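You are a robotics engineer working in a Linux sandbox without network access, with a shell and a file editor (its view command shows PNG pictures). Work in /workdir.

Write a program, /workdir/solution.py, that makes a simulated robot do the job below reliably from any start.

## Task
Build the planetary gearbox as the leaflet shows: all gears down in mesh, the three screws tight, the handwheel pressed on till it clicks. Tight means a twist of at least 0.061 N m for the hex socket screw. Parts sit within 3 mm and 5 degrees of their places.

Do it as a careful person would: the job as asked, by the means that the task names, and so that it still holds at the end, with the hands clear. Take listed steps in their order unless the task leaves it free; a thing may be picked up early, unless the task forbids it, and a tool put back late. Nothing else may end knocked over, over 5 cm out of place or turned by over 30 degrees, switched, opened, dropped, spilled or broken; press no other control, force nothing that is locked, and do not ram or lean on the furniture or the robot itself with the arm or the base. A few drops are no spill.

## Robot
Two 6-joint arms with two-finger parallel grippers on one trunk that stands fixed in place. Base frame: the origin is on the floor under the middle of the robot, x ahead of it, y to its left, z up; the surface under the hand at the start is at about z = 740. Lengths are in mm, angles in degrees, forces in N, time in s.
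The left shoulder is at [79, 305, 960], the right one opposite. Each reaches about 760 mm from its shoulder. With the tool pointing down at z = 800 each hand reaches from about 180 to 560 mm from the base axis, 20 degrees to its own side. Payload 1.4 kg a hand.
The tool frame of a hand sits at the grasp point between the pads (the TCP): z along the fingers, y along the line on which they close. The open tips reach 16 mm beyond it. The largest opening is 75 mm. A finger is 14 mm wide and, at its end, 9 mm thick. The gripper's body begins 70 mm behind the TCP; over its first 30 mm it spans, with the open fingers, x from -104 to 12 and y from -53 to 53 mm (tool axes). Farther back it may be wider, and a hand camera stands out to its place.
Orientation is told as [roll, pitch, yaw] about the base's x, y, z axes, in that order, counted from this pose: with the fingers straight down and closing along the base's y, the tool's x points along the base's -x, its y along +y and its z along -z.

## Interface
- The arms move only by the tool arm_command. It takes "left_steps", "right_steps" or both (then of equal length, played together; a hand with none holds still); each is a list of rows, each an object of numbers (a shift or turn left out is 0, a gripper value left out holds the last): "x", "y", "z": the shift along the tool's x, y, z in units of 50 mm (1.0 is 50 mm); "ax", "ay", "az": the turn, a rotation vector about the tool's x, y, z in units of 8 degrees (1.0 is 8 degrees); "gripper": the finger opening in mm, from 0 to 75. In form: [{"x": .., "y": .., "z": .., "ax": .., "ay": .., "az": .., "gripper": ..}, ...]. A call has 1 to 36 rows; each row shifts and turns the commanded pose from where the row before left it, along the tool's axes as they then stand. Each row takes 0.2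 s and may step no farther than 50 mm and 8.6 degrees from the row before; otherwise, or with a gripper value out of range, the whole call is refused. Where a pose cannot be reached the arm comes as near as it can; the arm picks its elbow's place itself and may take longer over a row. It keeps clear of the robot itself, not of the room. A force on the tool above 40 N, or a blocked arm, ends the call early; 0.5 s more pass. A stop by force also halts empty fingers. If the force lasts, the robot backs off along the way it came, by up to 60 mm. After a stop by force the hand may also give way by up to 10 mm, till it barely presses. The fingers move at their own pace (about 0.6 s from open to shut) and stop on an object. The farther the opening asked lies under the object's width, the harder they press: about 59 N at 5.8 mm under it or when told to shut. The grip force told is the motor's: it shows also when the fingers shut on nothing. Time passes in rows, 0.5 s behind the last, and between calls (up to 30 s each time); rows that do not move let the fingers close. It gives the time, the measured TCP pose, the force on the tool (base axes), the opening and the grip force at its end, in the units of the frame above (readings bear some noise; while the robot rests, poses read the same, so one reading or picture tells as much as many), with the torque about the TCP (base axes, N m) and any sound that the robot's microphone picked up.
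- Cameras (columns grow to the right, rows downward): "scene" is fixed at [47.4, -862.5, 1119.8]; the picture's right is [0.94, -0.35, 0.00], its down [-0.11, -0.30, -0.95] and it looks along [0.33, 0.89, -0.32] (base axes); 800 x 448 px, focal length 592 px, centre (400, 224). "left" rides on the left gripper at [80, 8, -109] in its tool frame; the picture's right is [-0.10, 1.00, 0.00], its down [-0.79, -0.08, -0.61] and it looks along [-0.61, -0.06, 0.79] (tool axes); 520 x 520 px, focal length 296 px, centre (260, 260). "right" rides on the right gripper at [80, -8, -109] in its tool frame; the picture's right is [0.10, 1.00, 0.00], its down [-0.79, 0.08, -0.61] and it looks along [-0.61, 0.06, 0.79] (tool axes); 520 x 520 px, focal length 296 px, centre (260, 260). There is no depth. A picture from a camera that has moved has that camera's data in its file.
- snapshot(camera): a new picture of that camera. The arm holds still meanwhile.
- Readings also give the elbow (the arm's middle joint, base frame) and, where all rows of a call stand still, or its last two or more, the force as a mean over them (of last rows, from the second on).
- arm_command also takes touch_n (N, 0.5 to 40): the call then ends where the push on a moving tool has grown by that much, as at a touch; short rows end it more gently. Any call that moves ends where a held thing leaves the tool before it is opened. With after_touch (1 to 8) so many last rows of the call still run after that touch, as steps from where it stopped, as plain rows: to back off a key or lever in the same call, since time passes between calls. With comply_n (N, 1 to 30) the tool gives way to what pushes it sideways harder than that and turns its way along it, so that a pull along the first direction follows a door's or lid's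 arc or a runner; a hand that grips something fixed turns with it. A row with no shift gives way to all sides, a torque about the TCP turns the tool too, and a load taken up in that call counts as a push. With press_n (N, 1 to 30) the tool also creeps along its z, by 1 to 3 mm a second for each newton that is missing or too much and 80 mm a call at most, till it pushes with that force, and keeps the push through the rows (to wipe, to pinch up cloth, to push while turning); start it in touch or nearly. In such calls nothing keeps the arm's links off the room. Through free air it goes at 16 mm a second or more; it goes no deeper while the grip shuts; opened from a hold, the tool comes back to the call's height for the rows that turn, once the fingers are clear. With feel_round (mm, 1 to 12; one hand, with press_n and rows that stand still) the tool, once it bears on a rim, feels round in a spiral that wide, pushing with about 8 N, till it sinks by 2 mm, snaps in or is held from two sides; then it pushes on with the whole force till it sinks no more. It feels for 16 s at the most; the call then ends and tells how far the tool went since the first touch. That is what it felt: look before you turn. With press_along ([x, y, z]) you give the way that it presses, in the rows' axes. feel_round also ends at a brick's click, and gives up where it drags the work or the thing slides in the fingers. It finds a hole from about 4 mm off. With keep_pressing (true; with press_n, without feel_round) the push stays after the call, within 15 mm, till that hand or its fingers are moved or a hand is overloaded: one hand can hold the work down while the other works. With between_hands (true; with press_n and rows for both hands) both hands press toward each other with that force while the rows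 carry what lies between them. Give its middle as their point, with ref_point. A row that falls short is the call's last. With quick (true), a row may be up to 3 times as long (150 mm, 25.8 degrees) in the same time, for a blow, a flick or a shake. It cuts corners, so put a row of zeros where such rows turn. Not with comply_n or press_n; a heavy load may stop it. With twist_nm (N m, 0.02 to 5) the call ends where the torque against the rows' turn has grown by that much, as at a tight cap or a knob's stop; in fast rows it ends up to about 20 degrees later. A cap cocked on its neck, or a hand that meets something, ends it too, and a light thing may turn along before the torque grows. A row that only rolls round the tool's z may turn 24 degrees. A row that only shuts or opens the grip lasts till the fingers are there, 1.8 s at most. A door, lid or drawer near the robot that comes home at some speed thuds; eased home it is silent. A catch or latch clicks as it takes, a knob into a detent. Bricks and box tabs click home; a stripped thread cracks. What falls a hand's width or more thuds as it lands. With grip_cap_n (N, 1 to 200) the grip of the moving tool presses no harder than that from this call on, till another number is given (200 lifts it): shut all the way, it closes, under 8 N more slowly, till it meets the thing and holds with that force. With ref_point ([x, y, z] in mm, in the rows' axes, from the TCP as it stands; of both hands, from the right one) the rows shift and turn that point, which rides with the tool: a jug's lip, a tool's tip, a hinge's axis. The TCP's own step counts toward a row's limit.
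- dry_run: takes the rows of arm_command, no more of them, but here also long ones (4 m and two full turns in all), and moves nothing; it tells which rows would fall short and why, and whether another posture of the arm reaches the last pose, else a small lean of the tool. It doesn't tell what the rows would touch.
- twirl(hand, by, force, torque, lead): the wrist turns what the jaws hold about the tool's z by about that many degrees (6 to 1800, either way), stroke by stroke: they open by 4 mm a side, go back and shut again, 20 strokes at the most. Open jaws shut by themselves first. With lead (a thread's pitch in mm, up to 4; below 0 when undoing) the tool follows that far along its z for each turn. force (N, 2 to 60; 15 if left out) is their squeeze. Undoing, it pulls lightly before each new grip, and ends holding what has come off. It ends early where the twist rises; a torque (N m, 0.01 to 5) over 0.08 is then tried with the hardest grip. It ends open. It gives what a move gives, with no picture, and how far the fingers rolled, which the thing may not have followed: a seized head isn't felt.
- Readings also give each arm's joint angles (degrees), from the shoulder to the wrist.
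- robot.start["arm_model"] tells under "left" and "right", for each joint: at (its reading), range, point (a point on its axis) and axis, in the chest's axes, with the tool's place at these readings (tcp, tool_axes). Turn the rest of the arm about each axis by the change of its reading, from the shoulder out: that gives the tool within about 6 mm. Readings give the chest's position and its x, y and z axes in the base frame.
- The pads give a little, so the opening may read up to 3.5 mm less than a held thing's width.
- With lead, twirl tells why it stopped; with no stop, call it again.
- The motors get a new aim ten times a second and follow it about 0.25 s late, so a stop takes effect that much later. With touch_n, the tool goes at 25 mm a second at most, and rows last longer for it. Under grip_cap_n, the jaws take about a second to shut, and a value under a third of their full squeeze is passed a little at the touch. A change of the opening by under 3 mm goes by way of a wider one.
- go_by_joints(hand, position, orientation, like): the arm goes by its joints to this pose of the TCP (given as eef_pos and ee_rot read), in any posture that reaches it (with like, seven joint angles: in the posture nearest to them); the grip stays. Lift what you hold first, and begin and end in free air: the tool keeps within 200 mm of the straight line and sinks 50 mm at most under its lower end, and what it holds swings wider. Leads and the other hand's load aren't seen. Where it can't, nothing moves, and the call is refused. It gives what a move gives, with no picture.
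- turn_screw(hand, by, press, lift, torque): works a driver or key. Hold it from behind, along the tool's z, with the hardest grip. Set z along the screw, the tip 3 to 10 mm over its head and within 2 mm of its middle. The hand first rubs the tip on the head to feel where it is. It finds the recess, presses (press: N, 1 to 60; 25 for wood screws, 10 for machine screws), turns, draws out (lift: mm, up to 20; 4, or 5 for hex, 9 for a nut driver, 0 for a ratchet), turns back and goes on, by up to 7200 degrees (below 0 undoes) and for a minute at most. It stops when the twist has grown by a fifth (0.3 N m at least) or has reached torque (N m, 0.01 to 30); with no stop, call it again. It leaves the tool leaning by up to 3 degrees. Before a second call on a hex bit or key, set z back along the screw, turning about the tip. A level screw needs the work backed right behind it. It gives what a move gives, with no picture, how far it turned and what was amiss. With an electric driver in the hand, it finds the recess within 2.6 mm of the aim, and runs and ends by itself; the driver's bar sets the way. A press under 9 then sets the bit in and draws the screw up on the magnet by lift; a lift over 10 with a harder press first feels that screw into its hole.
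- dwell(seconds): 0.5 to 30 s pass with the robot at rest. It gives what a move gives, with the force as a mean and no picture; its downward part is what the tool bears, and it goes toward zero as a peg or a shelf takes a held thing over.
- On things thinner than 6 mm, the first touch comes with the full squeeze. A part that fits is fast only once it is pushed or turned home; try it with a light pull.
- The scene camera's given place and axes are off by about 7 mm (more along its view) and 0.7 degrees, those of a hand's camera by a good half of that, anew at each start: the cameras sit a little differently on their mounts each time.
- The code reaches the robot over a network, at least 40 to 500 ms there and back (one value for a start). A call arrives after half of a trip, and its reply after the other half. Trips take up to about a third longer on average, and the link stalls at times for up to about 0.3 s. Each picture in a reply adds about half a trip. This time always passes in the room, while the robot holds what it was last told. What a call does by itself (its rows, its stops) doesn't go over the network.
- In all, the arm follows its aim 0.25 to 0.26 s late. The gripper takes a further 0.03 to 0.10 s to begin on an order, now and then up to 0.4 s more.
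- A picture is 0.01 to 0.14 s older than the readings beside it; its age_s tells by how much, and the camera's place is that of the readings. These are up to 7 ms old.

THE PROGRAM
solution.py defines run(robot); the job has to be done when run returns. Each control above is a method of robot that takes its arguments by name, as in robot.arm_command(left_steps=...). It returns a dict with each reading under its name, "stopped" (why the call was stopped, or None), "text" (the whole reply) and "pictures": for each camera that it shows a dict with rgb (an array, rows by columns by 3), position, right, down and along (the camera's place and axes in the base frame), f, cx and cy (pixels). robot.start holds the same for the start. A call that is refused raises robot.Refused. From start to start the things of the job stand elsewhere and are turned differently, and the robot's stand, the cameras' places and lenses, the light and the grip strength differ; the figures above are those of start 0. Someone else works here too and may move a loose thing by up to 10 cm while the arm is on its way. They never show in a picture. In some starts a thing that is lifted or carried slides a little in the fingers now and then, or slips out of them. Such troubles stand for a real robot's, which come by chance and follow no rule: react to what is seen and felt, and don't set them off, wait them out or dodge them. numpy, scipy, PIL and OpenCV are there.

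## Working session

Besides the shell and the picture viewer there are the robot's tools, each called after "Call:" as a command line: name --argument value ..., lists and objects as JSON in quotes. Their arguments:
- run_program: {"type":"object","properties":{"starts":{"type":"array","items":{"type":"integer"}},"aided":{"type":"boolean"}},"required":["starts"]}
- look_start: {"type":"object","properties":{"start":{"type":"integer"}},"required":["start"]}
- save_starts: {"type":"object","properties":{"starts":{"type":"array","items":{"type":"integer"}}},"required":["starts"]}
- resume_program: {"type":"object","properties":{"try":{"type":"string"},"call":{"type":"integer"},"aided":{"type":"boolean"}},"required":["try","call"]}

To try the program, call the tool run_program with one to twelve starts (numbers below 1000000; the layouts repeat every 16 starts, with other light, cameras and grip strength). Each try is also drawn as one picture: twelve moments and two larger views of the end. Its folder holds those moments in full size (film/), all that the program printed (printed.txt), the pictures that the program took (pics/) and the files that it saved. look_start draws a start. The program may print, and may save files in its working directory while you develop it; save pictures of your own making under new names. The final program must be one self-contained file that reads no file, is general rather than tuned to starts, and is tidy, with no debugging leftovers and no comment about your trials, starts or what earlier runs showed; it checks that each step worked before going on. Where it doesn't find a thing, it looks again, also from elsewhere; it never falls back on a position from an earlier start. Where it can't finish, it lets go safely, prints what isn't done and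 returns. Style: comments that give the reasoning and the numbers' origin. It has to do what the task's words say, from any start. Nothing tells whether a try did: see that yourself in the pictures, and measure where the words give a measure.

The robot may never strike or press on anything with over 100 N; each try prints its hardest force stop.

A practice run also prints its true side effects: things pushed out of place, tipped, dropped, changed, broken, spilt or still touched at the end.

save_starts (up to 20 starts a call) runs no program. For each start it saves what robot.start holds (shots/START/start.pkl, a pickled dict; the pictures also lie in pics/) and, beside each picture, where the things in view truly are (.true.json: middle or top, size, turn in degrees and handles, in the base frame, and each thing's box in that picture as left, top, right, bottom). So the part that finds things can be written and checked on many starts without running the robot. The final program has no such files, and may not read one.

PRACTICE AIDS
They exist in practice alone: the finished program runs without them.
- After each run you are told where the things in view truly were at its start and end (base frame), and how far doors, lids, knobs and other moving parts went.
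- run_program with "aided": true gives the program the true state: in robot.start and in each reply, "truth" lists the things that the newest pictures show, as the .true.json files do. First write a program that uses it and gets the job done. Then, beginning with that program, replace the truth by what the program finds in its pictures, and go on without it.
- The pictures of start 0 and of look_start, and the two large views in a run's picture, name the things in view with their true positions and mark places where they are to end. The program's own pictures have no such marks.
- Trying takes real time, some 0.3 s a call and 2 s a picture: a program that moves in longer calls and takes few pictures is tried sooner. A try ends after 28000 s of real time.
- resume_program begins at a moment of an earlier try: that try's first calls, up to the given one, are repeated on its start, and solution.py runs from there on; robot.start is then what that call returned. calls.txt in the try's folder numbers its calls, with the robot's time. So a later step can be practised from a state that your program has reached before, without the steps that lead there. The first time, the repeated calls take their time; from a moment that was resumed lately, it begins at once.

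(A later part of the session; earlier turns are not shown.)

```bash
cd /workdir && cat src/10_head.py src/20_view.py
```

```text
"""Build the planetary gearbox with two soft arms and their hand cameras."""
from functools import lru_cache
from itertools import groupby, product

import cv2
import numpy as np
from scipy.ndimage import map_coordinates
from scipy.optimize import least_squares
from scipy.spatial.transform import Rotation

TABLE = 740.0                   # height of the bench, from the robot's description
UP = np.array([0.0, 0.0, 1.0])
TIP = 16.0                      # the fingertips lie this far beyond the TCP


class Trouble(Exception):
    """A step did not work; the text says which."""


# ---------------------------------------------------------------- geometry

def about(axis, degrees):
    """Rotation matrix about x, y or z (0, 1, 2); for an array of angles, one matrix each."""
    c, s = np.cos(np.radians(degrees)), np.sin(np.radians(degrees))
    i, j = (axis + 1) % 3, (axis + 2) % 3
    R = np.zeros(np.shape(degrees) + (3, 3))
    R[..., axis, axis], R[..., i, i], R[..., j, j], R[..., i, j], R[..., j, i] = 1, c, c, -s, s
    return R


def rx(degrees):
    return about(0, degrees)


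def ry(degrees):
    return about(1, degrees)


def rz(degrees):
    return about(2, degrees)


def turn(vector):
    """Rotation matrix of a rotation vector in degrees."""
    return cv2.Rodrigues(np.radians(np.asarray(vector, float)))[0]


def turn_vector(matrix):
    return Rotation.from_matrix(matrix).as_rotvec(degrees=True)


DOWN = np.diag([-1.0, 1.0, -1.0])       # tool axes at roll = pitch = yaw = 0


def tool_axes(yaw, lean=0.0):
    """Tool axes with a level closing line; a lean above 0 points the fingers away from the camera."""
    return rz(yaw) @ ry(-lean) @ DOWN


def wrap(angle, period=360.0):
    return (angle + period / 2) % period - period / 2


def heading(vector):
    return np.degrees(np.arctan2(vector[1], vector[0]))


def polar(radius, angle, z=0.0):
    angle = np.radians(angle)
    return np.stack(np.broadcast_arrays(radius * np.cos(angle), radius * np.sin(angle), z), -1)


def circle(radius, z=0.0, count=48):
    return polar(radius, np.arange(count) * 360.0 / count, z)


def flat(vector):
    """Length of the level part of a vector."""
    return float(np.hypot(vector[0], vector[1]))


def slant(axes):
    """Degrees by which a part's own z is off the vertical."""
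    return float(np.degrees(np.arccos(np.clip(axes[2, 2], -1, 1))))


class Pose:
    """Place and axes (columns) of a tool, a camera or a part."""

    def __init__(self, place, axes=np.eye(3)):
        self.p = np.array(place, float)
        self.R = np.array(axes, float)

    def __matmul__(self, other):
        return Pose(self.at(other.p), self.R @ other.R)

    def at(self, points):
        return np.asarray(points, float) @ self.R.T + self.p

    def inverse(self):
        return Pose(-self.R.T @ self.p, self.R.T)

    def moved(self, shift, rotation=(0, 0, 0)):
        """Shifted, and turned about its own origin; both along the outer axes."""
        return Pose(self.p + shift, turn(rotation) @ self.R)

    @property
    def yaw(self):
        return heading(self.R[:, 0])


# -------------------------------------------------------------- kinematics
# Link lengths taken from robot.start["arm_model"]; they give the read pose within 0.2 mm.
SHOULDER_OUT, UPPER_ARM, FOREARM, FOREARM_SIDE, WRIST = 20.2, 264.0, 245.0, 60.0, 73.8
TCP_FROM_WRIST = np.array([44.1, 0.0, 166.6])
# The joints' ranges; the elbow is kept from stretching fully, where it has no hold on the reach.
LOWEST = np.array([-148.0, -88.0, 24.0, -88.0, 2.0, -118.0])
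HIGHEST = np.array([173.0, 118.0, 175.0, 88.0, 178.0, 118.0])


def shoulder(side):
    """Where the first axis passes the shoulder's height; side is 1 for right, -1 for left."""
    return np.array([60.0, -300.0 * side, 960.0])


def forward(q, side):
    """The tool's pose at these joint angles; rows of angles give rows of places and axes."""
    q = np.transpose(q)
    R = rz(side * q[0])
    p = shoulder(side) + R @ [SHOULDER_OUT, 0, 0]
    for angle, link in ((q[1], [0, 0, UPPER_ARM]), (q[2], [-FOREARM_SIDE, 0, FOREARM]), (q[3], [0, 0, WRIST])):
        R = R @ ry(angle)
        p = p + R @ link
    R = R @ rx(side * (q[4] - 90)) @ rz(side * q[5])
    return Pose(p + R @ TCP_FROM_WRIST, R)


def inverse(pose, side):
    """Elbow-up joint angles for a tool pose, or None beyond reach."""
    wrist = pose.p - pose.R @ TCP_FROM_WRIST - shoulder(side)
    swing = heading(wrist)
    wrist, rest = rz(-swing) @ wrist, rz(-swing) @ pose.R
    pitch = np.degrees(np.arctan2(rest[0, 2], rest[2, 2])) % 360
    rest = ry(-pitch) @ rest
    sway = np.degrees(np.arctan2(-rest[1, 2], rest[2, 2]))
    roll = heading((rx(-sway) @ rest)[:, 0])
    x, _, z = wrist - [SHOULDER_OUT, 0, 0] - ry(pitch) @ [0, 0, WRIST]
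    forearm = np.hypot(FOREARM, FOREARM_SIDE)
    cosine = (x * x + z * z - UPPER_ARM ** 2 - forearm ** 2) / (2 * UPPER_ARM * forearm)
    if abs(cosine) > 1:
        return None
    bend = np.arccos(cosine)
    upper = np.degrees(np.arctan2(x, z) - np.arctan2(forearm * np.sin(bend), UPPER_ARM + forearm * cosine))
    elbow = np.degrees(bend + np.arctan2(FOREARM_SIDE, FOREARM))
    return np.array([side * swing, upper, elbow, pitch - upper - elbow, 90 + side * sway, side * roll])


def leeway(q):
    """Degrees left to the nearest end of a joint's range."""
    return -90.0 if q is None else float(min(np.min(q - LOWEST), np.min(HIGHEST - q)))


# ---------------------------------------------------------------- pictures

def camera_mount(side):
    """The hand camera in the tool frame as the description gives it (axes: right, down, along)."""
    axes = np.array([[0.0975 * side, 0.9952, 0.0], [-0.787, 0.077 * side, -0.612], [-0.6092, 0.0597 * side, 0.7908]])
    return Pose([80.0, -8.0 * side, -109.0], Rotation.from_matrix(axes.T).as_matrix())


# A finger's outline as its camera sees it: x, distance from the pad's face, z (measured in pictures).
FINGER_OUTLINE = np.array([[-20.61, 0.15, -1.23], [-4.64, 0.0, 15.72], [5.51, 0.09, 16.0],
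                           [6.07, 2.66, 16.86], [6.18, 7.56, -10.99], [6.49, 10.21, -18.13]])
FINGER_ROOT = np.array([[7.0, 25.0, -53.0], [7.0, 0.0, -66.0], [-100.0, 0.0, -66.0], [-62.0, 0.0, -38.0]])
BODY_EDGE = np.array([[9.0, -66.0, -54.0], [9.0, 66.0, -54.0], [25.0, 50.0, -125.0], [25.0, -50.0, -125.0]])


def blur(image, sigma):
    return cv2.GaussianBlur(image, (0, 0), sigma)


def ramp(value, low, high):
    """0 at low, 1 at high, straight in between."""
    return np.clip((value - low) / (high - low), 0, 1)


def sample(image, pixels):
    return map_coordinates(image, [pixels[..., 1], pixels[..., 0]], order=1, mode="constant", cval=np.nan)


def edge_search(image, pixels, normals, reach):
    """The steepest rise in brightness along each normal: where it is, and how steep."""
    steps = np.arange(-reach - 1, reach + 1.01, 0.5)
    profile = sample(image, pixels[:, None] + normals[:, None] * steps[:, None])
    rise = profile[:, 2:] - profile[:, :-2]
    outside = np.isnan(rise).any(1)
    rise, steps = np.nan_to_num(rise), steps[1:-1]
    best = np.clip(np.argmax(rise, 1), 1, len(steps) - 2)
    a, b, c = (rise[np.arange(len(best)), best + k] for k in (-1, 0, 1))
    offset = steps[best] + 0.5 * np.clip(0.5 * (a - c) / np.minimum(a - 2 * b + c, -1e-6), -1, 1)
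    return pixels + normals * offset[:, None], np.where(outside, 0, b)


def peak(scores):
    """Column, row (with fractions) and height of the highest score."""
    row, column = np.unravel_index(np.argmax(scores[1:-1, 1:-1]), scores[1:-1, 1:-1].shape)
    row, column = row + 1, column + 1

    def vertex(a, b, c):
        return float(np.clip(0.5 * (a - c) / min(a - 2 * b + c, -1e-9), -1, 1))
    return (column + vertex(*scores[row, column - 1:column + 2]),
            row + vertex(*scores[row - 1:row + 2, column]), float(scores[row, column]))


class View:
    """A hand camera's picture. Its pose comes from the joint readings and the hand's calibration."""

    def __init__(self, hand, picture):
        self.hand = hand
        self.rgb = picture["rgb"].astype(np.float32)
        self.size = np.array(self.rgb.shape[1::-1])
        self.focal = picture["f"]
        self.centre = np.array([picture["cx"], picture["cy"]]) - 0.5        # pixel centres count from 0
        axes = Rotation.from_matrix(np.array([picture[key] for key in ("right", "down", "along")]).T)
        told = Pose(picture["position"], axes.as_matrix())
        self.q = inverse(told @ camera_mount(hand.side).inverse(), hand.side)
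        self.q[0] -= hand.play
        self.opening = hand.opening
        self.tints, self.sighted = {}, {}
        self.update()

    def tinted(self, tint):
        if tint not in self.tints:
            self.tints[tint] = tint(self.rgb).astype(np.float32)
        return self.tints[tint]

    def update(self):
        """Take over the hand's present calibration."""
        self.tool = self.hand.true_pose(self.q)
        self.camera = self.tool @ self.hand.mount
        self.free = np.ones(self.rgb.shape[:2], np.uint8)
        self.blank(self.free, self.tool.at(BODY_EDGE))
        for sign in (1, -1):
            finger = (np.vstack([FINGER_OUTLINE, FINGER_ROOT]) + [0, self.opening / 2, 0]) * [1, sign, 1]
            self.blank(self.free, self.tool.at(finger[:6]))
            self.blank(self.free, self.tool.at(finger[[0, 4, 5, 6, 7, 8, 9]]))
        self.free = cv2.erode(self.free, np.ones((5, 5), np.uint8))

    def project(self, points, camera=None):
        camera = camera or self.camera
        local = (np.asarray(points, float) - camera.p) @ camera.R
        return local[..., :2] / np.maximum(local[..., 2:], 1.0) * self.focal + self.centre

    def locate(self, pixels, z):
        """Where the rays through these pixels meet the level plane at height z."""
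        offsets = (np.asarray(pixels, float) - self.centre) / self.focal
        rays = np.concatenate([offsets, np.ones_like(offsets[..., :1])], -1) @ self.camera.R.T
        return self.camera.p + rays * ((z - self.camera.p[2]) / np.minimum(rays[..., 2:], -1e-3))

    def scale(self, point):
        """Pixels per mm at a point."""
        return self.focal / max((point - self.camera.p) @ self.camera.R[:, 2], 1.0)

    def blank(self, mask, points):
        """Clear the mask behind the convex hull of the points."""
        pixels = np.clip(self.project(points), -4000, 4000)
        cv2.fillConvexPoly(mask, cv2.convexHull(np.rint(pixels).astype(np.int32)), 0)

    def free_of(self, solids):
        """The part of the picture that neither the gripper nor one of these convex solids hides."""
        mask = self.free.copy()
        for points in solids:
            self.blank(mask, points)
        return mask

    def shows(self, points, mask=None):
        mask = self.free if mask is None else mask
        return np.nan_to_num(sample(mask.astype(np.float32), self.project(np.atleast_2d(points)))) > 0.99

    def from_above(self, image, pose, half, step):
        """The picture as it falls on the x-y plane of a pose; columns go along x, rows along y."""
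        ticks = np.arange(-round(half / step), round(half / step) + 1) * step
        x, y = np.meshgrid(ticks, ticks)
        pixels = self.project(pose.at(np.dstack([x, y, 0 * x]))).astype(np.float32)
        return cv2.remap(image, pixels[..., 0], pixels[..., 1], cv2.INTER_LINEAR)

    def find_pattern(self, image, pose, pattern, reach, step):
        """Best place, within reach of a pose and in its plane, for a pattern sampled at this step."""
        patch = self.from_above(image, pose, len(pattern) // 2 * step + reach, step)
        scores = cv2.matchTemplate(patch, pattern, cv2.TM_CCOEFF_NORMED)
        column, row, score = peak(np.nan_to_num(scores))
        middle = (len(scores) - 1) / 2
        return pose.at([(column - middle) * step, (row - middle) * step, 0]), score


def ring_pattern(levels, half, step, soft=0.5):
    """Concentric rings: levels is a list of (outer radius, brightness), from the inside out."""
    ticks = np.arange(-round(half / step), round(half / step) + 1) * step
    radius = np.hypot(*np.meshgrid(ticks, ticks))
    pattern = np.full(radius.shape, float(levels[0][1]))
    for (edge, inner), (_, outer) in zip(levels, levels[1:]):
        pattern += (outer - inner) * ramp(radius, edge - soft / 2, edge + soft / 2)
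    return pattern.astype(np.float32)


# ---------------------------------------------------------------- the base
# Measured in pictures: a disc of 132 x 10 mm with a bevelled edge, three hollow posts 30 mm from
# its middle that end 28 mm above the bench. The base's own frame lies on the bench, x through a post.
DISC_RADIUS, DISC_TOP, POST_CIRCLE, POST_TOP = 66.0, 10.0, 30.0, 28.0
POST_ANGLES = (0.0, 120.0, 240.0)
DISC_RIMS = np.vstack([circle(65.9, 0, 120), circle(65.9, 9.2, 120), circle(65.1, DISC_TOP, 120)])
POST_PATTERN = ring_pattern([(2.1, 0.3), (3.4, 1), (99, 0)], 4.35, 0.15)


def outline(view, pose, points):
    """The points on the outline of a convex part, their pixels, and the outward normals there."""
    pixels = view.project(pose.at(points))
    order = cv2.convexHull(pixels.astype(np.float32), returnPoints=False)[:, 0]
    pixels = pixels[order]
    along = np.roll(pixels, -1, 0) - pixels
    along /= np.maximum(np.linalg.norm(along, axis=1, keepdims=True), 1e-9)
    along += np.roll(along, 1, 0)
    normals = along[:, ::-1] * [1, -1] / np.maximum(np.linalg.norm(along, axis=1, keepdims=True), 1e-9)
    return points[order], pixels, normals * np.sign(np.sum(normals * (pixels - pixels.mean(0))))


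def post_tops(view, base, mask):
    """The bright rings on top of the posts that show: (point on the base, pixel) each."""
    grey = view.rgb[..., :2].mean(2)
    found = []
    for angle in POST_ANGLES:
        top = polar(POST_CIRCLE, angle, POST_TOP - 0.6)         # the light catches their bevels
        if view.shows(base.at(top + circle(4.0, 0, 8)), mask).all():
            place, score = view.find_pattern(grey, base @ Pose(top), POST_PATTERN, 2.1, 0.15)
            if score > 0.45:
                found.append((top, view.project(place)))
    return found


def base_yaw(view, base, mask):
    """The turn of the base at which bright rings lie where its posts should begin and end."""
    step, angles, along = 0.5, np.arange(0, 360.0, 0.5), 0
    for z, levels in ((POST_TOP, [(2.1, 0.3), (3.4, 1), (99, 0)]), (DISC_TOP, [(4, 0.5), (6, 1), (99, 0)])):
        patch = view.from_above(view.rgb[..., :2].mean(2), base @ Pose([0, 0, z]), 43, step)
        scores = cv2.matchTemplate(patch, ring_pattern(levels, levels[1][0] + 1.5, step), cv2.TM_CCOEFF_NORMED)
        rings = polar(POST_CIRCLE, angles, z)
        scores = sample(cv2.dilate(scores, np.ones((5, 5))), rings[:, :2] / step + (len(scores) - 1) / 2)
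        along = along + scores * view.shows(base.at(rings), mask)
    return angles[np.argmax(blur(np.tile(along.reshape(3, -1).sum(0), 3)[None], 3)[0, 240:480])]


def fit_base(view, base, hidden=(), doubt=4.0, tilt_doubt=0.3, posts=True, find_yaw=False):
    """The base's pose in this view, from its grey rim against the wood and from its posts.

    doubt is how far off (mm) the given pose may be. None when the picture does not bear it out.
    """
    mask = cv2.erode(view.free_of(hidden), np.ones((5, 5), np.uint8))
    reds = blur(view.rgb[..., 0] - 0.8 * view.rgb[..., 2], 0.6)         # wood stays redder even in shadow
    warmth = blur(view.rgb[..., 0] - view.rgb[..., 2], 1.2)
    reaches = [2, 2]
    while reaches[0] < doubt * view.scale(base.p):
        reaches.insert(0, reaches[0] * 1.6)
    guess, tops = base, []
    for count, reach in enumerate(reaches):
        points, pixels, normals = outline(view, base, DISC_RIMS)
        edges, rise = edge_search(warmth if reach > 4 else reds, pixels, normals, reach)
        # Only an edge with the base's grey inside and wood outside is its rim.
        cool, warm = (np.nan_to_num(sample(warmth, edges + k * normals)) for k in (-3, 3))
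        good = view.shows(base.at(points), mask) & (rise > 0) & (warm > cool + 0.23 * np.abs(warm) + 3)
        if good.sum() < 20:
            return None
        good &= rise > 0.3 * np.median(rise[good])
        if posts and count == len(reaches) - 1:
            if find_yaw:
                return fit_base(view, base @ Pose([0, 0, 0], rz(base_yaw(view, base, mask))), hidden, 2, tilt_doubt)
            tops = post_tops(view, base, mask)

        def misfit(x):
            pose = base.moved(x[:3], x[3:])
            rim = np.sum((view.project(pose.at(points[good])) - edges[good]) * normals[good], 1)
            marks = [2 * (view.project(pose.at(top)) - pixel) for top, pixel in tops]
            expected = [*pose.R[:2, 2] * 57.3 / tilt_doubt, (pose.p[2] - guess.p[2]) / doubt,
                        x[5] / (5 if tops else 0.01)]
            return np.concatenate([rim, *marks, np.array(expected) * reach / 4])

        def loss(squares):
            """Stray edges count little; what is expected of the pose always counts in full."""
            grown = 1 + np.where(np.arange(len(squares)) < len(squares) - 4, squares, 0)
            return np.array([np.where(grown > 1, np.log(grown), squares), 1 / grown, (grown > 1) * -1 / grown ** 2])
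        fit = least_squares(misfit, np.zeros(6), loss=loss, f_scale=reach / 5)
        base = base.moved(fit.x[:3], fit.x[3:])
    close = np.abs(fit.fun[:good.sum()]) < 0.6
    if close.sum() < max(20, 0.6 * good.sum()):
        return None
    base.rim_points, base.posts_seen = int(close.sum()), len(tops)
    return base


def spot_base(view, near=None, reach=260, laden=False):
    """Middle of the grey disc in a view, and how well it stands out from the wood."""
    r, b = view.rgb[..., 0] + 8, view.rgb[..., 2] + 8
    inside = view.tinted(wood) == 0 if laden else (b > 0.82 * r) & (r < 1.1 * np.percentile(r, 75))
    signs = np.where(inside, 1.0, -1.0).astype(np.float32) * view.free
    if near is None:
        near = view.locate(view.centre - [0, 90], TABLE)
    plane, step = Pose([near[0], near[1], TABLE + DISC_TOP]), 3.0
    pattern = ring_pattern([(60, 1), (71, 0), (86, -1.5), (999, 0)], 87, step)
    scores = cv2.matchTemplate(view.from_above(signs, plane, 87 + reach, step), pattern, cv2.TM_CCORR)
    column, row, score = peak(scores / np.abs(pattern).sum())
    middle = (len(scores) - 1) / 2
    return plane.at([(column - middle) * step, (row - middle) * step, -DISC_TOP]), score


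# ------------------------------------------------------------- calibration

def finger_points(opening):
    """Points along both fingers' outlines in the tool frame, and the outline's direction at each."""
    points, directions = [], []
    for sign in (1, -1):
        corners = (FINGER_OUTLINE + [0, opening / 2, 0]) * [1, sign, 1]
        for start, end, count in zip(corners, corners[1:], (10, 6, 2, 10, 6)):
            shares = np.linspace(0.2, 0.8, count) if count > 2 else np.array([0.4, 0.6])
            points.append(start + shares[:, None] * (end - start))
            directions.append(np.tile(sign * (end - start), (count, 1)))
    return np.vstack(points), np.vstack(directions)


def finger_edges(views):
    """Where the open fingers' outlines lie in these views of one hand: points, pixels and normals.

    The fingers keep their place in the picture while the bench goes by, so the median picture shows
    them dark on an even ground.
    """
    view = views[0]
    image = blur(np.median([v.rgb[..., 0] for v in views], 0).astype(np.float32), 0.7)
    points, directions = finger_points(np.mean([v.opening for v in views]))
    mount = camera_mount(view.hand.side)
    along = view.project(points + 0.01 * directions, mount) - view.project(points, mount)
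    normals = along[:, ::-1] * [1, -1] / np.linalg.norm(along, axis=1, keepdims=True)
    coarse = blur(np.log(image + 10), 2)
    ticks = np.arange(-14, 14.1, 2)                 # the mounts differ by up to about 10 mm
    shifts = np.stack(np.meshgrid(ticks, ticks, ticks), -1).reshape(-1, 3)
    pixels = view.project(points - shifts[:, None], mount)
    contrast = np.mean(sample(coarse, pixels + 2.5 * normals) - sample(coarse, pixels - 2.5 * normals), 1)
    shift = shifts[np.nanargmax(contrast)]
    for reach in (5, 3, 2):
        edges, rise = edge_search(image, view.project(points - shift, mount), normals, reach)
        good = rise > 0.3 * np.median(rise)
        shift = least_squares(lambda x: np.sum((view.project(points - x, mount) - edges) * normals, 1)[good],
                              shift, loss="soft_l1", f_scale=0.3).x
    return points[good], edges[good], normals[good]


def calibrate(hands, base, marks=()):
    """Fit each arm's joint offsets and camera mount, and the base's place, to all that was seen.

    marks holds, for each part that several views show, a list of (view, point on the part).
    The expected spreads: joint readings 1.5 degrees, mounts 4 mm and 0.3 degrees (from the
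    description); play in the joints leaves 1 mm and 0.2 degrees in each sighting.
    """
    spread = np.tile([1.5] * 6 + [4.0] * 3 + [0.3] * 3, len(hands))
    shown = [(k, view, point) for k, mark in enumerate(marks) for view, point in mark]
    member = np.array([k for k, _, _ in shown], int)
    rays = np.array([view.camera.inverse().at(point) for _, view, point in shown]).reshape(-1, 3)
    heights = np.array([point[2] for _, _, point in shown])
    angles = np.array([view.q for _, view, _ in shown]).reshape(-1, 6)
    sides = np.array([view.hand.side for _, view, _ in shown])
    doubts = 1.0 + (np.linalg.norm(rays, axis=1) / 300) ** 3

    def cameras(hand, q):
        tools = forward(q + hand.offsets, hand.side)
        return tools.p + tools.R @ hand.mount.p, tools.R @ hand.mount.R

    def unpack(x):
        for k, hand in enumerate(hands):
            own = x[3 + 12 * k:15 + 12 * k]
            hand.offsets, hand.mount = own[:6], camera_mount(hand.side).moved(own[6:9], own[9:])
        return base.moved([x[0], x[1], 0], [0, 0, x[2]])

    def misfit(x):
        moved = unpack(x)
        errors, places = [x[:3] / 100, x[3:] / spread], np.zeros((len(shown), 2))
        for hand in hands:
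            view, (points, edges, normals) = hand.fingers
            errors.append(np.sum((view.project(points, hand.mount) - edges) * normals, 1) / 0.5)
            if hand.sightings:
                eyes, axes = cameras(hand, np.array([q for q, _ in hand.sightings]))
                offsets = np.array([seen.p for _, seen in hand.sightings])
                R = moved.R.T @ axes @ np.array([seen.R for _, seen in hand.sightings])
                turned = np.column_stack([R[:, :2, 2] * 57.3, wrap(heading(R[:, :, 0].T), 120)])
                weights = np.minimum(1.0, 200 / np.linalg.norm(offsets, axis=1, keepdims=True))
                errors += [(eyes + np.einsum("nij,nj->ni", axes, offsets) - moved.p) * weights, turned / 0.2 * weights]
            own = sides == hand.side
            eyes, axes = cameras(hand, angles[own])
            along = np.einsum("nij,nj->ni", axes, rays[own])
            places[own] = (eyes + along * ((heights[own] - eyes[:, 2]) / along[:, 2])[:, None])[:, :2]
        for column in places.T:
            means = np.bincount(member, column / doubts ** 2) / np.bincount(member, 1 / doubts ** 2)
            errors.append((column - means[member]) / doubts)
        return np.concatenate([error.ravel() for error in errors])
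    fit = least_squares(misfit, np.zeros(3 + len(spread)), loss="soft_l1", f_scale=1.5, ftol=1e-5)
    return unpack(fit.x)
```

```bash
cd /workdir && cat src/30_parts.py src/40_hand.py
```

```text
# ---------------------------------------------------------------- the parts
# Sizes were measured in close pictures. A part's own frame lies in the middle of its underside;
# its x goes through a tooth (through a gap of the ring, along an arm of the keeper).

def disc(radius, x=0.0, y=0.0):
    return circle(radius, 0, 40)[:, :2] + [x, y]


def box(x0, x1, y0, y1):
    return np.array([[x0, y0], [x1, y0], [x1, y1], [x0, y1]], float)


def toothed(count, flank):
    """Outline of a gear; flank lists (radius, half width) from a tooth's foot to its tip."""
    radii, widths = np.array(flank, float).T
    angles = np.degrees(widths / radii)
    angles = np.concatenate([-angles, angles[::-1]]) + np.arange(count)[:, None] * 360.0 / count
    return polar(np.concatenate([radii, radii[::-1]]), angles)[..., :2].reshape(-1, 2)


def three_arms(length, half_width, hub):
    end = polar(half_width, np.arange(-90, 91, 45.0))[:, :2] + [length - half_width, 0]
    root = np.degrees(np.arcsin(half_width / hub))
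    arm = np.vstack([end, polar(hub, np.linspace(root, 120 - root, 3))[:, :2]])
    return np.vstack([arm @ rz(angle)[:2, :2].T for angle in POST_ANGLES])


def channels(rgb, sigma=0.6):
    return np.moveaxis(blur(rgb, sigma) + 6, -1, 0)


def blue(rgb):
    r, g, b = channels(rgb)
    return np.maximum(b - 0.7 * r - 0.5 * g, 0)


def yellow(rgb):
    r, g, b = channels(rgb)
    return np.maximum(np.minimum(g, 1.8 * r - g) - 1.2 * b, 0) * ramp(g / r, 0.64, 0.74) * ramp(b / g, 0.6, 0.46)


def orange(rgb):
    r, g, b = channels(rgb)
    return np.maximum(r - 0.9 * g - 0.6 * b, 0) * ramp(g / r, 0.8, 0.7) * ramp(b / g, 0.9, 0.75)


def red(rgb):
    r, g, b = channels(rgb)
    return np.maximum(r - 1.6 * g, 0) * ramp(b / g, 0.65, 0.8)


def white(rgb):
    r, g, b = channels(rgb)
    return np.maximum(np.minimum(r, 3 * b - 2 * r), 0)


def bright(rgb):
    return np.log(channels(rgb, 0.4).mean(0) / 6)


def dark(rgb):
    """How much darker a spot is than what lies round it."""
    r = channels(rgb, 0.4)[0]
    return 1 - r / cv2.morphologyEx(blur(r, 1.0), cv2.MORPH_CLOSE, np.ones((25, 25), np.uint8))


class Kind:
    """A kind of part: a stack of prisms (bottom, top, outlines, shade of the side, shade of the top)."""

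    def __init__(self, name, count, tint, layers, period=0.0, margin=3.0, fine=0.25):
        self.name, self.count, self.tint, self.layers = name, count, tint, layers
        self.period = period            # the turn after which it looks the same; 0 if it is round
        self.margin, self.fine = margin, fine
        self.height = max(layer[1] for layer in layers)
        self.middle = (self.height + min(layer[0] for layer in layers)) / 2
        self.radius = max(np.linalg.norm(np.vstack(layer[2]), axis=1).max() for layer in layers)

    def hull(self, pose, grown=0.0):
        rims = [circle(np.linalg.norm(np.vstack(outlines), axis=1).max() + grown, z, 16)
                for bottom, top, outlines, _, _ in self.layers for z in (0 if bottom == top else bottom, top)]
        return pose.at(np.vstack(rims))

    def solids(self, pose, grown=0.0):
        """Convex solids that together cover the part; the ring and the keeper leave room to look past them."""
        if self.radius < 30:
            return [self.hull(pose, grown)]
        if self.period < 120:
            pieces = [np.vstack([polar(r, a + np.array([0, 10, 20])) for r in (46 - grown, 57.5 + grown)])
                      for a in range(0, 360, 20)]
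        else:
            arm = np.column_stack([box(-5, 54 + grown, -10 - grown, 10 + grown), np.zeros(4)])
            pieces = [arm @ rz(angle).T for angle in POST_ANGLES]
        return [pose.at(np.vstack([piece, piece + UP * self.height])) for piece in pieces]

    def draw(self, eye, yaw, half, step):
        """The part's tops, its sides and its surroundings, as a camera at eye casts them on the plane at mid-height."""
        size = 2 * round(half / step) + 1
        canvas = np.zeros((2 * size, 2 * size, 3), np.uint8)
        slope = flat(eye) / max(eye[2] - self.height, 1.0)
        for bottom, top, outlines, side, face in self.layers:
            outlines = [points @ rz(yaw)[:2, :2].T for points in outlines]
            for z in np.linspace(bottom, top, 1 + int(np.ceil((top - bottom) * slope / max(step, 0.5)))):
                grow = (eye[2] - self.height / 2) / (eye[2] - z)
                cast = [np.rint((((points - eye[:2]) * grow + eye[:2]) * 2 / step + size - 0.5) * 16).astype(np.int32)
                        for points in outlines]
                cv2.fillPoly(canvas, cast, (int(250 * face), 0, 1) if z == top else (0, int(250 * side), 1), shift=4)
        shades = cv2.resize(canvas[..., :2].astype(np.float32) / 250, (size, size), interpolation=cv2.INTER_AREA)
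        support = cv2.distanceTransform(1 - canvas[::2, ::2, 2], cv2.DIST_L2, 3) <= self.margin / step
        return shades, support.astype(np.float32)

    def match(self, view, image, mask, pose, reach, step, yaws, gain=1.0):
        """The best of the poses near this one, by correlation over what is not hidden.

        How bright the sides are against the tops depends on the light: gain is the factor on the
        sides' shade, and the result tells in .gain which one would have fitted best.
        """
        eye = pose.inverse().at(view.camera.p)
        plane = pose @ Pose([0, 0, self.height / 2])
        half = self.radius + self.margin + 1 + self.height / 2 * min(flat(eye) / max(eye[2] - self.height, 1), 3)
        wide = (round(half / step) + round(reach / step) + 1) * step
        patch = view.from_above(image, plane, wide, step)
        seen = (view.from_above(mask, plane, wide, step) > 0.99).astype(np.float32)
        patch = patch * seen / max(float((patch * seen).max()), 1e-6)

        def total(a, b):
            return cv2.matchTemplate(a, b, cv2.TM_CCORR)
        results = []
        for yaw in yaws:
            faces, support = self.draw(eye, yaw, half, step)
            faces = blur(faces, 0.9 / view.scale(pose.p) / step)
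            shades = (faces[..., 0] + gain * faces[..., 1]) * support
            n, both = total(seen, support) + 1e-3, total(patch, shades)
            found, wanted = total(patch, support), total(seen, shades)
            spread = (total(patch * patch, support) - found ** 2 / n) * (total(seen, shades ** 2) - wanted ** 2 / n)
            share = wanted / shades.sum()
            scores = (both - found * wanted / n) / np.sqrt(np.maximum(spread, 0) + (0.004 * n) ** 2) * (share > 0.2)
            column, row, score = peak(scores)
            results.append((score, column, row, share[round(row), round(column)], yaw, faces, support))
        best = int(np.argmax([result[0] for result in results]))
        score, column, row, share, yaw, faces, support = results[best]
        if 0 < best < len(yaws) - 1:
            a, c = results[best - 1][0], results[best + 1][0]
            yaw += (yaws[1] - yaws[0]) * 0.5 * (a - c) / min(a - 2 * score + c, -1e-9)
        window = np.s_[round(row):round(row) + len(support), round(column):round(column) + len(support)]
        used = seen[window] * support > 0
        tops, sides, _ = np.linalg.lstsq(np.column_stack([faces[used], support[used]]), patch[window][used], rcond=None)[0]
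        middle = (len(scores) - 1) / 2
        pose = pose @ Pose([(column - middle) * step, (row - middle) * step, 0], rz(yaw))
        pose.score, pose.share, pose.gain = score, float(share), float(np.clip(sides / max(tops, 1e-3), 0.3, 2.2))
        return pose

    def fit(self, view, pose, reach=6.0, hidden=(), any_yaw=True, coarse=False):
        """The part's pose in a view, sought in the plane of the given one; with .score and visible .share."""
        image, mask = view.tinted(self.tint), view.free_of(hidden).astype(np.float32)
        step = max(0.8 / view.scale(pose.p), self.radius / 60, reach / 60)
        count = int(np.ceil(np.radians(self.period) * self.radius / max(2 * step, 1.2))) if any_yaw else 0
        count = min(count, 20)
        yaws = np.arange(count) * self.period / count if count > 1 else [0.0]
        pose = self.match(view, image, mask, pose, reach, step, yaws)
        if coarse:
            return pose
        notch = self.period / count if count > 1 else min(self.period / 6, 3.0)
        for spread in (notch, 0, notch / 2):
            pose = self.match(view, image, mask, pose, max(2 * step, 1.0), self.fine,
                              [-spread, 0, spread] if spread else [0.0], pose.gain)
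        return pose


def gear(count, flank, end, height, side, more=()):
    """The layers of a gear. Its teeth taper over 2.5 mm at both faces, from this flank to that at the end."""
    between = (np.array(flank) + end) / 2
    levels = (0, 1.2, 2.5, height - 2.5, height - 1.2, height)
    return [(bottom, top, [*more, toothed(count, shape)], side, 1)
            for bottom, top, shape in zip(levels, levels[1:], (end, between, flank, between, end))]


PLANET = Kind("planet", 3, blue, gear(18, [(15.4, 1.7), (18, 1.35), (19.6, 0.7)], [(15.4, 1.3), (17.4, 0.6), (18.9, 0.3)],
                                      14, 0.5, [disc(7)]), period=20)
SUN = Kind("sun gear", 1, yellow, gear(12, [(9.4, 1.5), (12, 1.35), (13.6, 0.65)], [(9.4, 1.2), (11.4, 0.6), (12.9, 0.3)], 14, 0.9)
           + [(14, 26, [disc(4.8)], 0.9, 1), (26, 38, [disc(4)], 0.9, 1)], period=30)
RING = Kind("ring gear", 1, orange, gear(48, [(46.4, 2.3), (48, 1.75), (50.5, 0.85)], [(47.1, 2.7), (48.6, 2.4), (50.5, 1.2)],
                                         15, 0.5, [disc(57)]), period=7.5, fine=0.4)
KEEPER = Kind("keeper", 1, white, [
    (0, 8, [three_arms(54, 8, 13.5), disc(5.4)] + [disc(2.75, *polar(30, a)[:2]) for a in POST_ANGLES], 0.5, 1)],
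    period=120, fine=0.3)
HANDWHEEL = Kind("handwheel", 1, red, [(0, 13, [disc(16.5)], 0.7, 1), (13, 16, [disc(15.5)], 0.7, 1)])
# A bearing's steel mirrors its surroundings; the dark seal between its rings is what shows steadily.
BEARING = Kind("bearing", 3, bright, [(7, 7, [disc(11), disc(4.2)], 1, 1), (6.6, 6.6, [disc(9.25), disc(6)], 0.2, 0.2)],
               margin=0, fine=0.2)
SCREW = Kind("screw", 3, dark, [(0, 0.7, [disc(1.6)], 1, 1), (0.7, 1.4, [disc(2.1)], 1, 1), (1.4, 10, [disc(2.5)], 1, 1),
                                (10, 14.5, [disc(4.1)], 1, 1), (14.5, 15, [disc(3.7)], 1, 1)], fine=0.2)
PARTS = (BEARING, SUN, PLANET, RING, KEEPER, SCREW, HANDWHEEL)

# The board that carries the bearings and the key's holder; its frame lies on the bench under the key.
BOARD_SIDES = (-57, 39, -33, 176)
BOARD_TOP, PEG_SHOULDER, PEG_TOP, HOLDER_TOP, HANDLE_BOTTOM, HANDLE_TOP = 12.0, 18.0, 23.0, 60.0, 108.0, 135.0
PEGS = [(15.0, 55.0 + 46 * k) for k in range(3)]
HANDLE = Kind("key", 1, red, [(0, HANDLE_TOP - HANDLE_BOTTOM, [box(-36, 36, -10, 10)], 0.7, 1)], period=180, fine=1.0)
BOARD = Kind("board", 1, dark, [
    (0, BOARD_TOP, [box(*BOARD_SIDES)], 1, 0),
    (BOARD_TOP, BOARD_TOP, [disc(2.8, -31, 75 + 38 * k) for k in range(3)], 1, 1),
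    (BOARD_TOP, PEG_SHOULDER, [disc(6, *peg) for peg in PEGS], 0.8, 0.8),
    (PEG_SHOULDER, PEG_TOP, [disc(3.5, *peg) for peg in PEGS], 0.8, 0.8),
    (BOARD_TOP, HOLDER_TOP, [disc(10.5)], 0.7, 0.7)], period=360, fine=1.0)


def wood(rgb):
    r, g, b = channels(rgb, 1.0)
    return (b < 0.86 * g) & (b > 0.42 * g) & (g > 0.72 * r) & (g < r)


def wood_level(view):
    """How bright the bench is in this picture."""
    return float(np.median(np.append(view.rgb[..., 0][view.tinted(wood) > 0], 150)))


def blobs(mask):
    """Middle, area and longest extent (pixels) of each patch in a mask."""
    _, _, stats, middles = cv2.connectedComponentsWithStats(mask.astype(np.uint8))
    return zip(middles[1:], stats[1:, 4], stats[1:, 2:4].max(1))


def hunches(view, kind, z):
    """Places where a patch of the right colour and size suggests a part that stands at height z."""
    image = view.tinted(kind.tint) * view.free
    if kind is BEARING:
        mask = cv2.morphologyEx((view.tinted(white) > 25).astype(np.uint8), cv2.MORPH_CLOSE, np.ones((5, 5)))
        mask = (mask > 0) & (view.free > 0)
    elif kind is SCREW:
        mask = (image > 0.55) & (view.tinted(white) < 60)
    elif kind is KEEPER:
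        mask = image > 0.7 * wood_level(view)
    else:
        mask = image > 12
    for middle, area, extent in blobs(mask):
        place = view.locate(middle, z + kind.height / 2)
        size = view.scale(place) * np.hypot(2 * kind.radius, kind.height)
        if 0.4 * size < extent < 1.7 * size and area > 0.03 * size ** 2 and flat(place - view.camera.p) < 620:
            yield Pose([place[0], place[1], z])


def wood_around(view, kind, pose):
    """The share of wood in what lies round a part; the leaflet's drawings have none."""
    around = pose.at(np.vstack([circle(kind.radius + gap, 0) for gap in (6, 12)]))
    open_view = view.shows(around, view.free_of([kind.hull(pose, 2)]))
    return np.mean(sample(view.tinted(wood), view.project(around[open_view]))) if open_view.sum() > 8 else 0.0


def sightings(view, kind, z):
    """The parts of one kind that a view shows, roughly, if they stand at height z."""
    if kind not in view.sighted:
        view.sighted[kind] = []
        for guess in hunches(view, kind, z):
            if kind is HANDLE or wood_around(view, kind, guess) > 0.4:
                pose = kind.fit(view, guess, 0.8 * kind.radius + 2, coarse=True)
                if pose.score > 0.6 and pose.share > 0.45:
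                    weight = (pose.score - 0.5) * pose.share * min(view.scale(pose.p), 1.0)
                    view.sighted[kind].append((view.project(pose.at([0, 0, kind.middle])), pose, weight))
    found = []
    for pixel, first, weight in view.sighted[kind]:         # the calibration may have changed since
        pose = Pose(view.locate(pixel, z + kind.middle) - UP * kind.middle, first.R)
        pose.view, pose.share, pose.weight = view, first.share, weight
        found.append(pose)
    return found


def agree(poses, within):
    """Merge sightings of the same thing; those that most pictures bear out come first."""
    groups = []
    for pose in sorted(poses, key=lambda pose: -pose.weight):
        group = next((group for group in groups if flat(group[0].p - pose.p) < within), None)
        if group is None:
            groups.append([pose])
        else:
            group.append(pose)
    merged = []
    for group in groups:
        weights = np.array([pose.weight for pose in group])
        pose = Pose(np.average([pose.p for pose in group], 0, weights ** 2), group[0].R)
        pose.weight, pose.group = weights.sum(), group
        merged.append(pose)
    return sorted(merged, key=lambda pose: -pose.weight)

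# ---------------------------------------------------------------- the arms
# Friction makes each joint stop short of its command (degrees, measured from the readings).
TRAIL_DOWN = np.array([0.35, 0.65, 0.35, -0.35, 0.0, 0.0])       # on a straight way down
TRAIL_UP = np.array([0.0, -0.8, -0.85, 0.6, 0.0, 0.0])
FRICTION = np.array([0.35, 0.72, 0.6, 0.47, 0.4, 0.4])           # half the difference between the two
SAG = np.array([0.0, -0.07, -0.25, 0.12, 0.0, 0.0])              # their mean
SWING_BACK = 1.0                # the first joint comes from this far aside, so that it always trails the same way
SWING_PLAY = 0.17               # its gear's play to either side, which the readings do not show
STIFFNESS = np.array([40.0, 40.0, 40.0, 10.0, 10.0, 10.0])      # N m per radian, from pressing on the bench
# The robot keeps the corners of the gripper's body and of its camera ahead of these x (found by dry runs).
BODY_CORNERS = np.array([[x, y, z] for x in (12, -104) for y in (-53, 53) for z in (-70, -100)] + [[96, 0, -122]], float)
BODY_LIMITS = np.array([174.0] * 8 + [112.0])
STAND_FRONT, STAND_TOP = 170.0, 900.0       # lower down, the stand reaches farther out toward the camera


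class Hand:
    """One arm. Poses given to and by it are true ones: the readings, corrected by the calibration."""

    def __init__(self, robot, name):
        self.robot, self.name = robot, name
        self.side = 1 if name == "right" else -1
        self.offsets, self.mount = np.zeros(6), camera_mount(self.side)
        self.fingers, self.sightings = None, []
        self.thing = self.hold = None       # the part that it holds, and the tool's pose in that part's frame
        self.q, self.play, self.heard = None, 0.0, ""
        self.read(robot.start)
        self.aim = self.q.copy()            # the commanded joint angles
        self.trail = TRAIL_DOWN             # how far they lay beyond the readings after the last way down
        self.touching = False

    def read(self, reply):
        self.reply = reply
        axes = Rotation.from_euler("xyz", reply[self.name + "_ee_rot"], degrees=True).as_matrix() @ DOWN
        q = inverse(Pose(reply[self.name + "_eef_pos"], axes), self.side)
        if q is None:
            q = np.delete(reply[self.name + "_joint angles"], 2)
        if self.q is not None:
            self.play = np.clip(q[0] - self.q[0], -SWING_PLAY, SWING_PLAY)
        q[0] -= self.play
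        self.q = q
        self.opening = reply[self.name + "_opening"]
        self.force = np.array(reply[self.name + "_force"])
        self.heard += str(reply.get("heard") or "")
        note("  heard", reply["heard"]) if reply.get("heard") else 0
        return reply

    def true_pose(self, q):
        return forward(q + self.offsets, self.side)

    @property
    def pose(self):
        return self.true_pose(self.q)

    @property
    def part(self):
        """The pose of the held part."""
        return self.pose @ self.hold.inverse()

    def load(self, tool):
        """Solids that cover the held part, if any, with the tool at this pose."""
        return [] if self.thing is None else self.thing.kind.solids(tool @ self.hold.inverse(), 1)

    def holds(self):
        """Whether the part is still there; the pads give by up to 3.5 mm."""
        return self.opening > GRIPS[self.thing.kind].width - 4.5

    def joints(self, pose):
        """The readings at which the tool truly has this pose, or None."""
        q = inverse(pose, self.side)
        return None if q is None else q - self.offsets

    def spare(self, pose):
        """How far a pose is from being out of reach: degrees of a joint, or half the mm to the robot's stand."""
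        q = self.joints(pose)
        if q is None:
            return -90.0
        corners = forward(q, self.side).at(BODY_CORNERS)
        gaps = [*(corners[:, 0] - BODY_LIMITS), max(corners[-1, 0] - STAND_FRONT, corners[-1, 2] - STAND_TOP)]
        return min(leeway(q), float(min(gaps)) / 2)

    def outward(self, place):
        """The yaw at which the camera lies between this place and the arm's first axis."""
        return heading(place - shoulder(self.side))

    def look(self):
        return View(self, self.robot.snapshot(camera=self.name)["pictures"][self.name])

    def send(self, aims, grip=None, **options):
        """Command these joint angles one row each, in as many calls as it takes."""
        for first in range(0, len(aims), 36):
            rows, last = [], forward(self.aim, self.side)
            for aim in aims[first:first + 36]:
                pose = forward(aim, self.side)
                shift, turned = last.R.T @ (pose.p - last.p) / 50, turn_vector(last.R.T @ pose.R) / 8
                rows.append(dict(zip(("x", "y", "z", "ax", "ay", "az"), map(float, [*shift, *turned]))))
                if grip is not None:
                    rows[-1]["gripper"] = float(grip)
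                last, self.aim = pose, np.array(aim)
            reply = self.read(self.robot.arm_command(**{self.name + "_steps": rows}, **options))
            if reply["stopped"] or "short" in reply["text"]:
                self.aim = self.q.copy()        # the robot has set its commanded pose to the measured one
                note("  cut", reply["stopped"], [line[:200] for line in reply["text"].split("\n") if "short" in line]) if not (reply["stopped"] and "twist_nm" in options) else 0
                if reply["stopped"] and "twist_nm" not in options:
                    raise Trouble(reply["stopped"])
                break
        return reply

    def jump(self, aim):
        """Command joint angles outright; rows only add to the last command, so their errors pile up."""
        pose = forward(aim, self.side)
        angles = Rotation.from_matrix(pose.R @ DOWN).as_euler("xyz", degrees=True)
        try:
            self.read(self.robot.go_by_joints(hand=self.name, position=pose.p.tolist(), orientation=angles.tolist(),
                                              like=np.insert(aim, 2, 0).tolist()))
            self.aim = np.array(aim)
        except self.robot.Refused:
            note("jump refused", aim)
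            self.send(self.rows_to(self.aim, aim, 15.0))

    def rows_to(self, start, goal, step):
        """Joint angles on the way from one set to another, at most step mm and 8 degrees apart."""
        a, b = forward(start, self.side), forward(goal, self.side)
        way = [forward(start + (goal - start) * share, self.side) for share in np.linspace(0, 1, 9)]
        length = 8 * max(np.linalg.norm(u.p - v.p) for u, v in zip(way, way[1:]))
        angle = 8 * max(np.linalg.norm(turn_vector(u.R.T @ v.R)) for u, v in zip(way, way[1:]))
        count = int(np.ceil(max(length / step, angle / 8, 1)))
        aims = []
        for share in np.arange(1, count + 1) / count:
            q = start + (goal - start) * share
            pose = forward(q, self.side)
            # Joint space never leaves the reach; short ways are made straight, long ones level.
            straight = a.p + (b.p - a.p) * share
            place = straight if flat(b.p - a.p) < 60 else np.append(pose.p[:2], straight[2])
            better = inverse(Pose(place, pose.R), self.side)
            aims.append(better if leeway(better) > 0 else q)
        return aims

    def go(self, *poses, step=30.0, grip=None, rest=1):
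        """Move through these poses; friction leaves the tool up to about 8 mm short."""
        aims = [self.aim]
        for pose in poses:
            goal = self.joints(pose)
            if leeway(goal) < -2:
                raise Trouble("a place is out of reach")
            aims += self.rows_to(aims[-1], np.clip(goal, LOWEST, HIGHEST), step)
        return self.send(aims[1:] + [aims[-1]] * rest, grip)

    def set_grip(self, opening, **options):
        return self.send([self.aim], opening, **options)

    def toward(self, q, place):
        """Joint angles like q, but with the TCP at this place; the last two joints and the pitch are kept."""
        ways = np.array([[0, 0, 0, 0, 0, 0], [1, 0, 0, 0, 0, 0], [0, 1, 0, -1, 0, 0], [0, 0, 1, -1, 0, 0]], float)
        for _ in range(5):
            places = self.true_pose(q + 0.01 * ways).p
            slopes = (places[1:] - places[0]).T * 100
            q = q + np.clip(np.linalg.lstsq(slopes, place - places[0], rcond=0.02)[0], -15, 15) @ ways[1:]
        return q

    def lifted(self, q, height):
        return self.toward(q, self.true_pose(q).p + UP * height)

    def descend(self, goal, beyond=0.0, height=32.0):
        """Come straight down to a pose, and go on beyond it unless something is in the way.

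        The joints stick and slip in short moves. Only on a long, steady way down do they trail by the
        same amount each time, so each correction is made by going up and coming down again.
        """
        wanted = self.joints(goal)
        if leeway(wanted) < 0:
            raise Trouble("a place is out of reach")
        if self.touching or self.pose.p[2] < goal.p[2] + 5:
            self.rise(goal.p[2] + height / 2 - self.pose.p[2])
        aim = self.lifted(wanted, height) - [SWING_BACK, 0, 0, 0, 0, 0]
        for joint in (4, 5):
            error = wanted[joint] - self.q[joint]
            aim[joint] = wanted[joint] + np.sign(error) * FRICTION[joint] if abs(error) > 0.4 else self.q[joint]
        self.jump(aim)
        # What the wrist's last joints still lack is made up for by the others.
        wanted[4:] = self.q[4:]
        wanted = self.toward(wanted, goal.p)
        heights = np.linspace(height, -beyond, 1 + int(np.ceil((height + beyond) / 3.5)))[1:]
        aims = [self.lifted(wanted, z) + self.trail for z in heights]
        self.send(aims + aims[-1:])
        self.touching = beyond > 0
        if not self.touching and self.pose.p[2] < goal.p[2] + 4:
            self.trail = self.trail + 0.6 * (self.aim - self.q - self.trail) * [1, 1, 1, 1, 0, 0]
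            self.trail = TRAIL_DOWN + np.clip(self.trail - TRAIL_DOWN, -0.6, 0.6)

    def thrust(self, q, force):
        """How far the command must lie beyond these joint angles to push straight down with this force."""
        levers = (self.true_pose(q).p[2] - self.true_pose(q + 0.01 * np.eye(6)).p[:, 2]) / np.radians(0.01) / 1000
        return np.degrees(force * levers / STIFFNESS)

    def press(self, depth, force):
        """Go on straight down by this depth from where the tool stands, and push there."""
        wanted = self.lifted(self.q, -depth)
        aims = self.rows_to(self.aim, wanted + self.trail + self.thrust(wanted, force), 4.0)
        self.touching = True
        return self.send(aims + aims[-1:])

    def follow(self, poses, push, **options):
        """Move through close poses with each joint's friction made up for, and push down meanwhile."""
        aims, last = [self.aim], self.q
        for pose in poses:
            q = self.joints(pose)
            lead = FRICTION * np.clip((q - last) / 0.15, -1, 1)
            aims += self.rows_to(aims[-1], q + SAG + lead + self.thrust(q, push), 20.0)
            last = q
        self.touching = True
        return self.send(aims[1:], **options)

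    def swivel(self, centre, angles, push, **options):
        """Turn the tool about the upright through a point, by each of these angles from where it stands."""
        hold = Pose(centre).inverse() @ self.pose
        return self.follow([Pose(centre, rz(angle)) @ hold for angle in angles], push, **options)

    def rise(self, height, step=10.0, grip=None):
        """Go straight up from where the tool stands."""
        level = self.q + TRAIL_UP + [self.play, 0, 0, 0, 0, 0]
        aims = self.rows_to(self.aim, level, 15.0)
        self.touching = False
        return self.send(aims + self.rows_to(level, self.lifted(level, max(height, 1)), step), grip)

    @property
    def twist(self):
        """The torque (N m) with which the work resists a clockwise turn; the wrist's friction is in it."""
        return float(self.reply[self.name + "_moment"][2])

    def ease(self):
        """Take the push off, without moving."""
        aim = self.q + 0.5 * self.trail
        return self.send(self.rows_to(self.aim, aim, 10.0))
```

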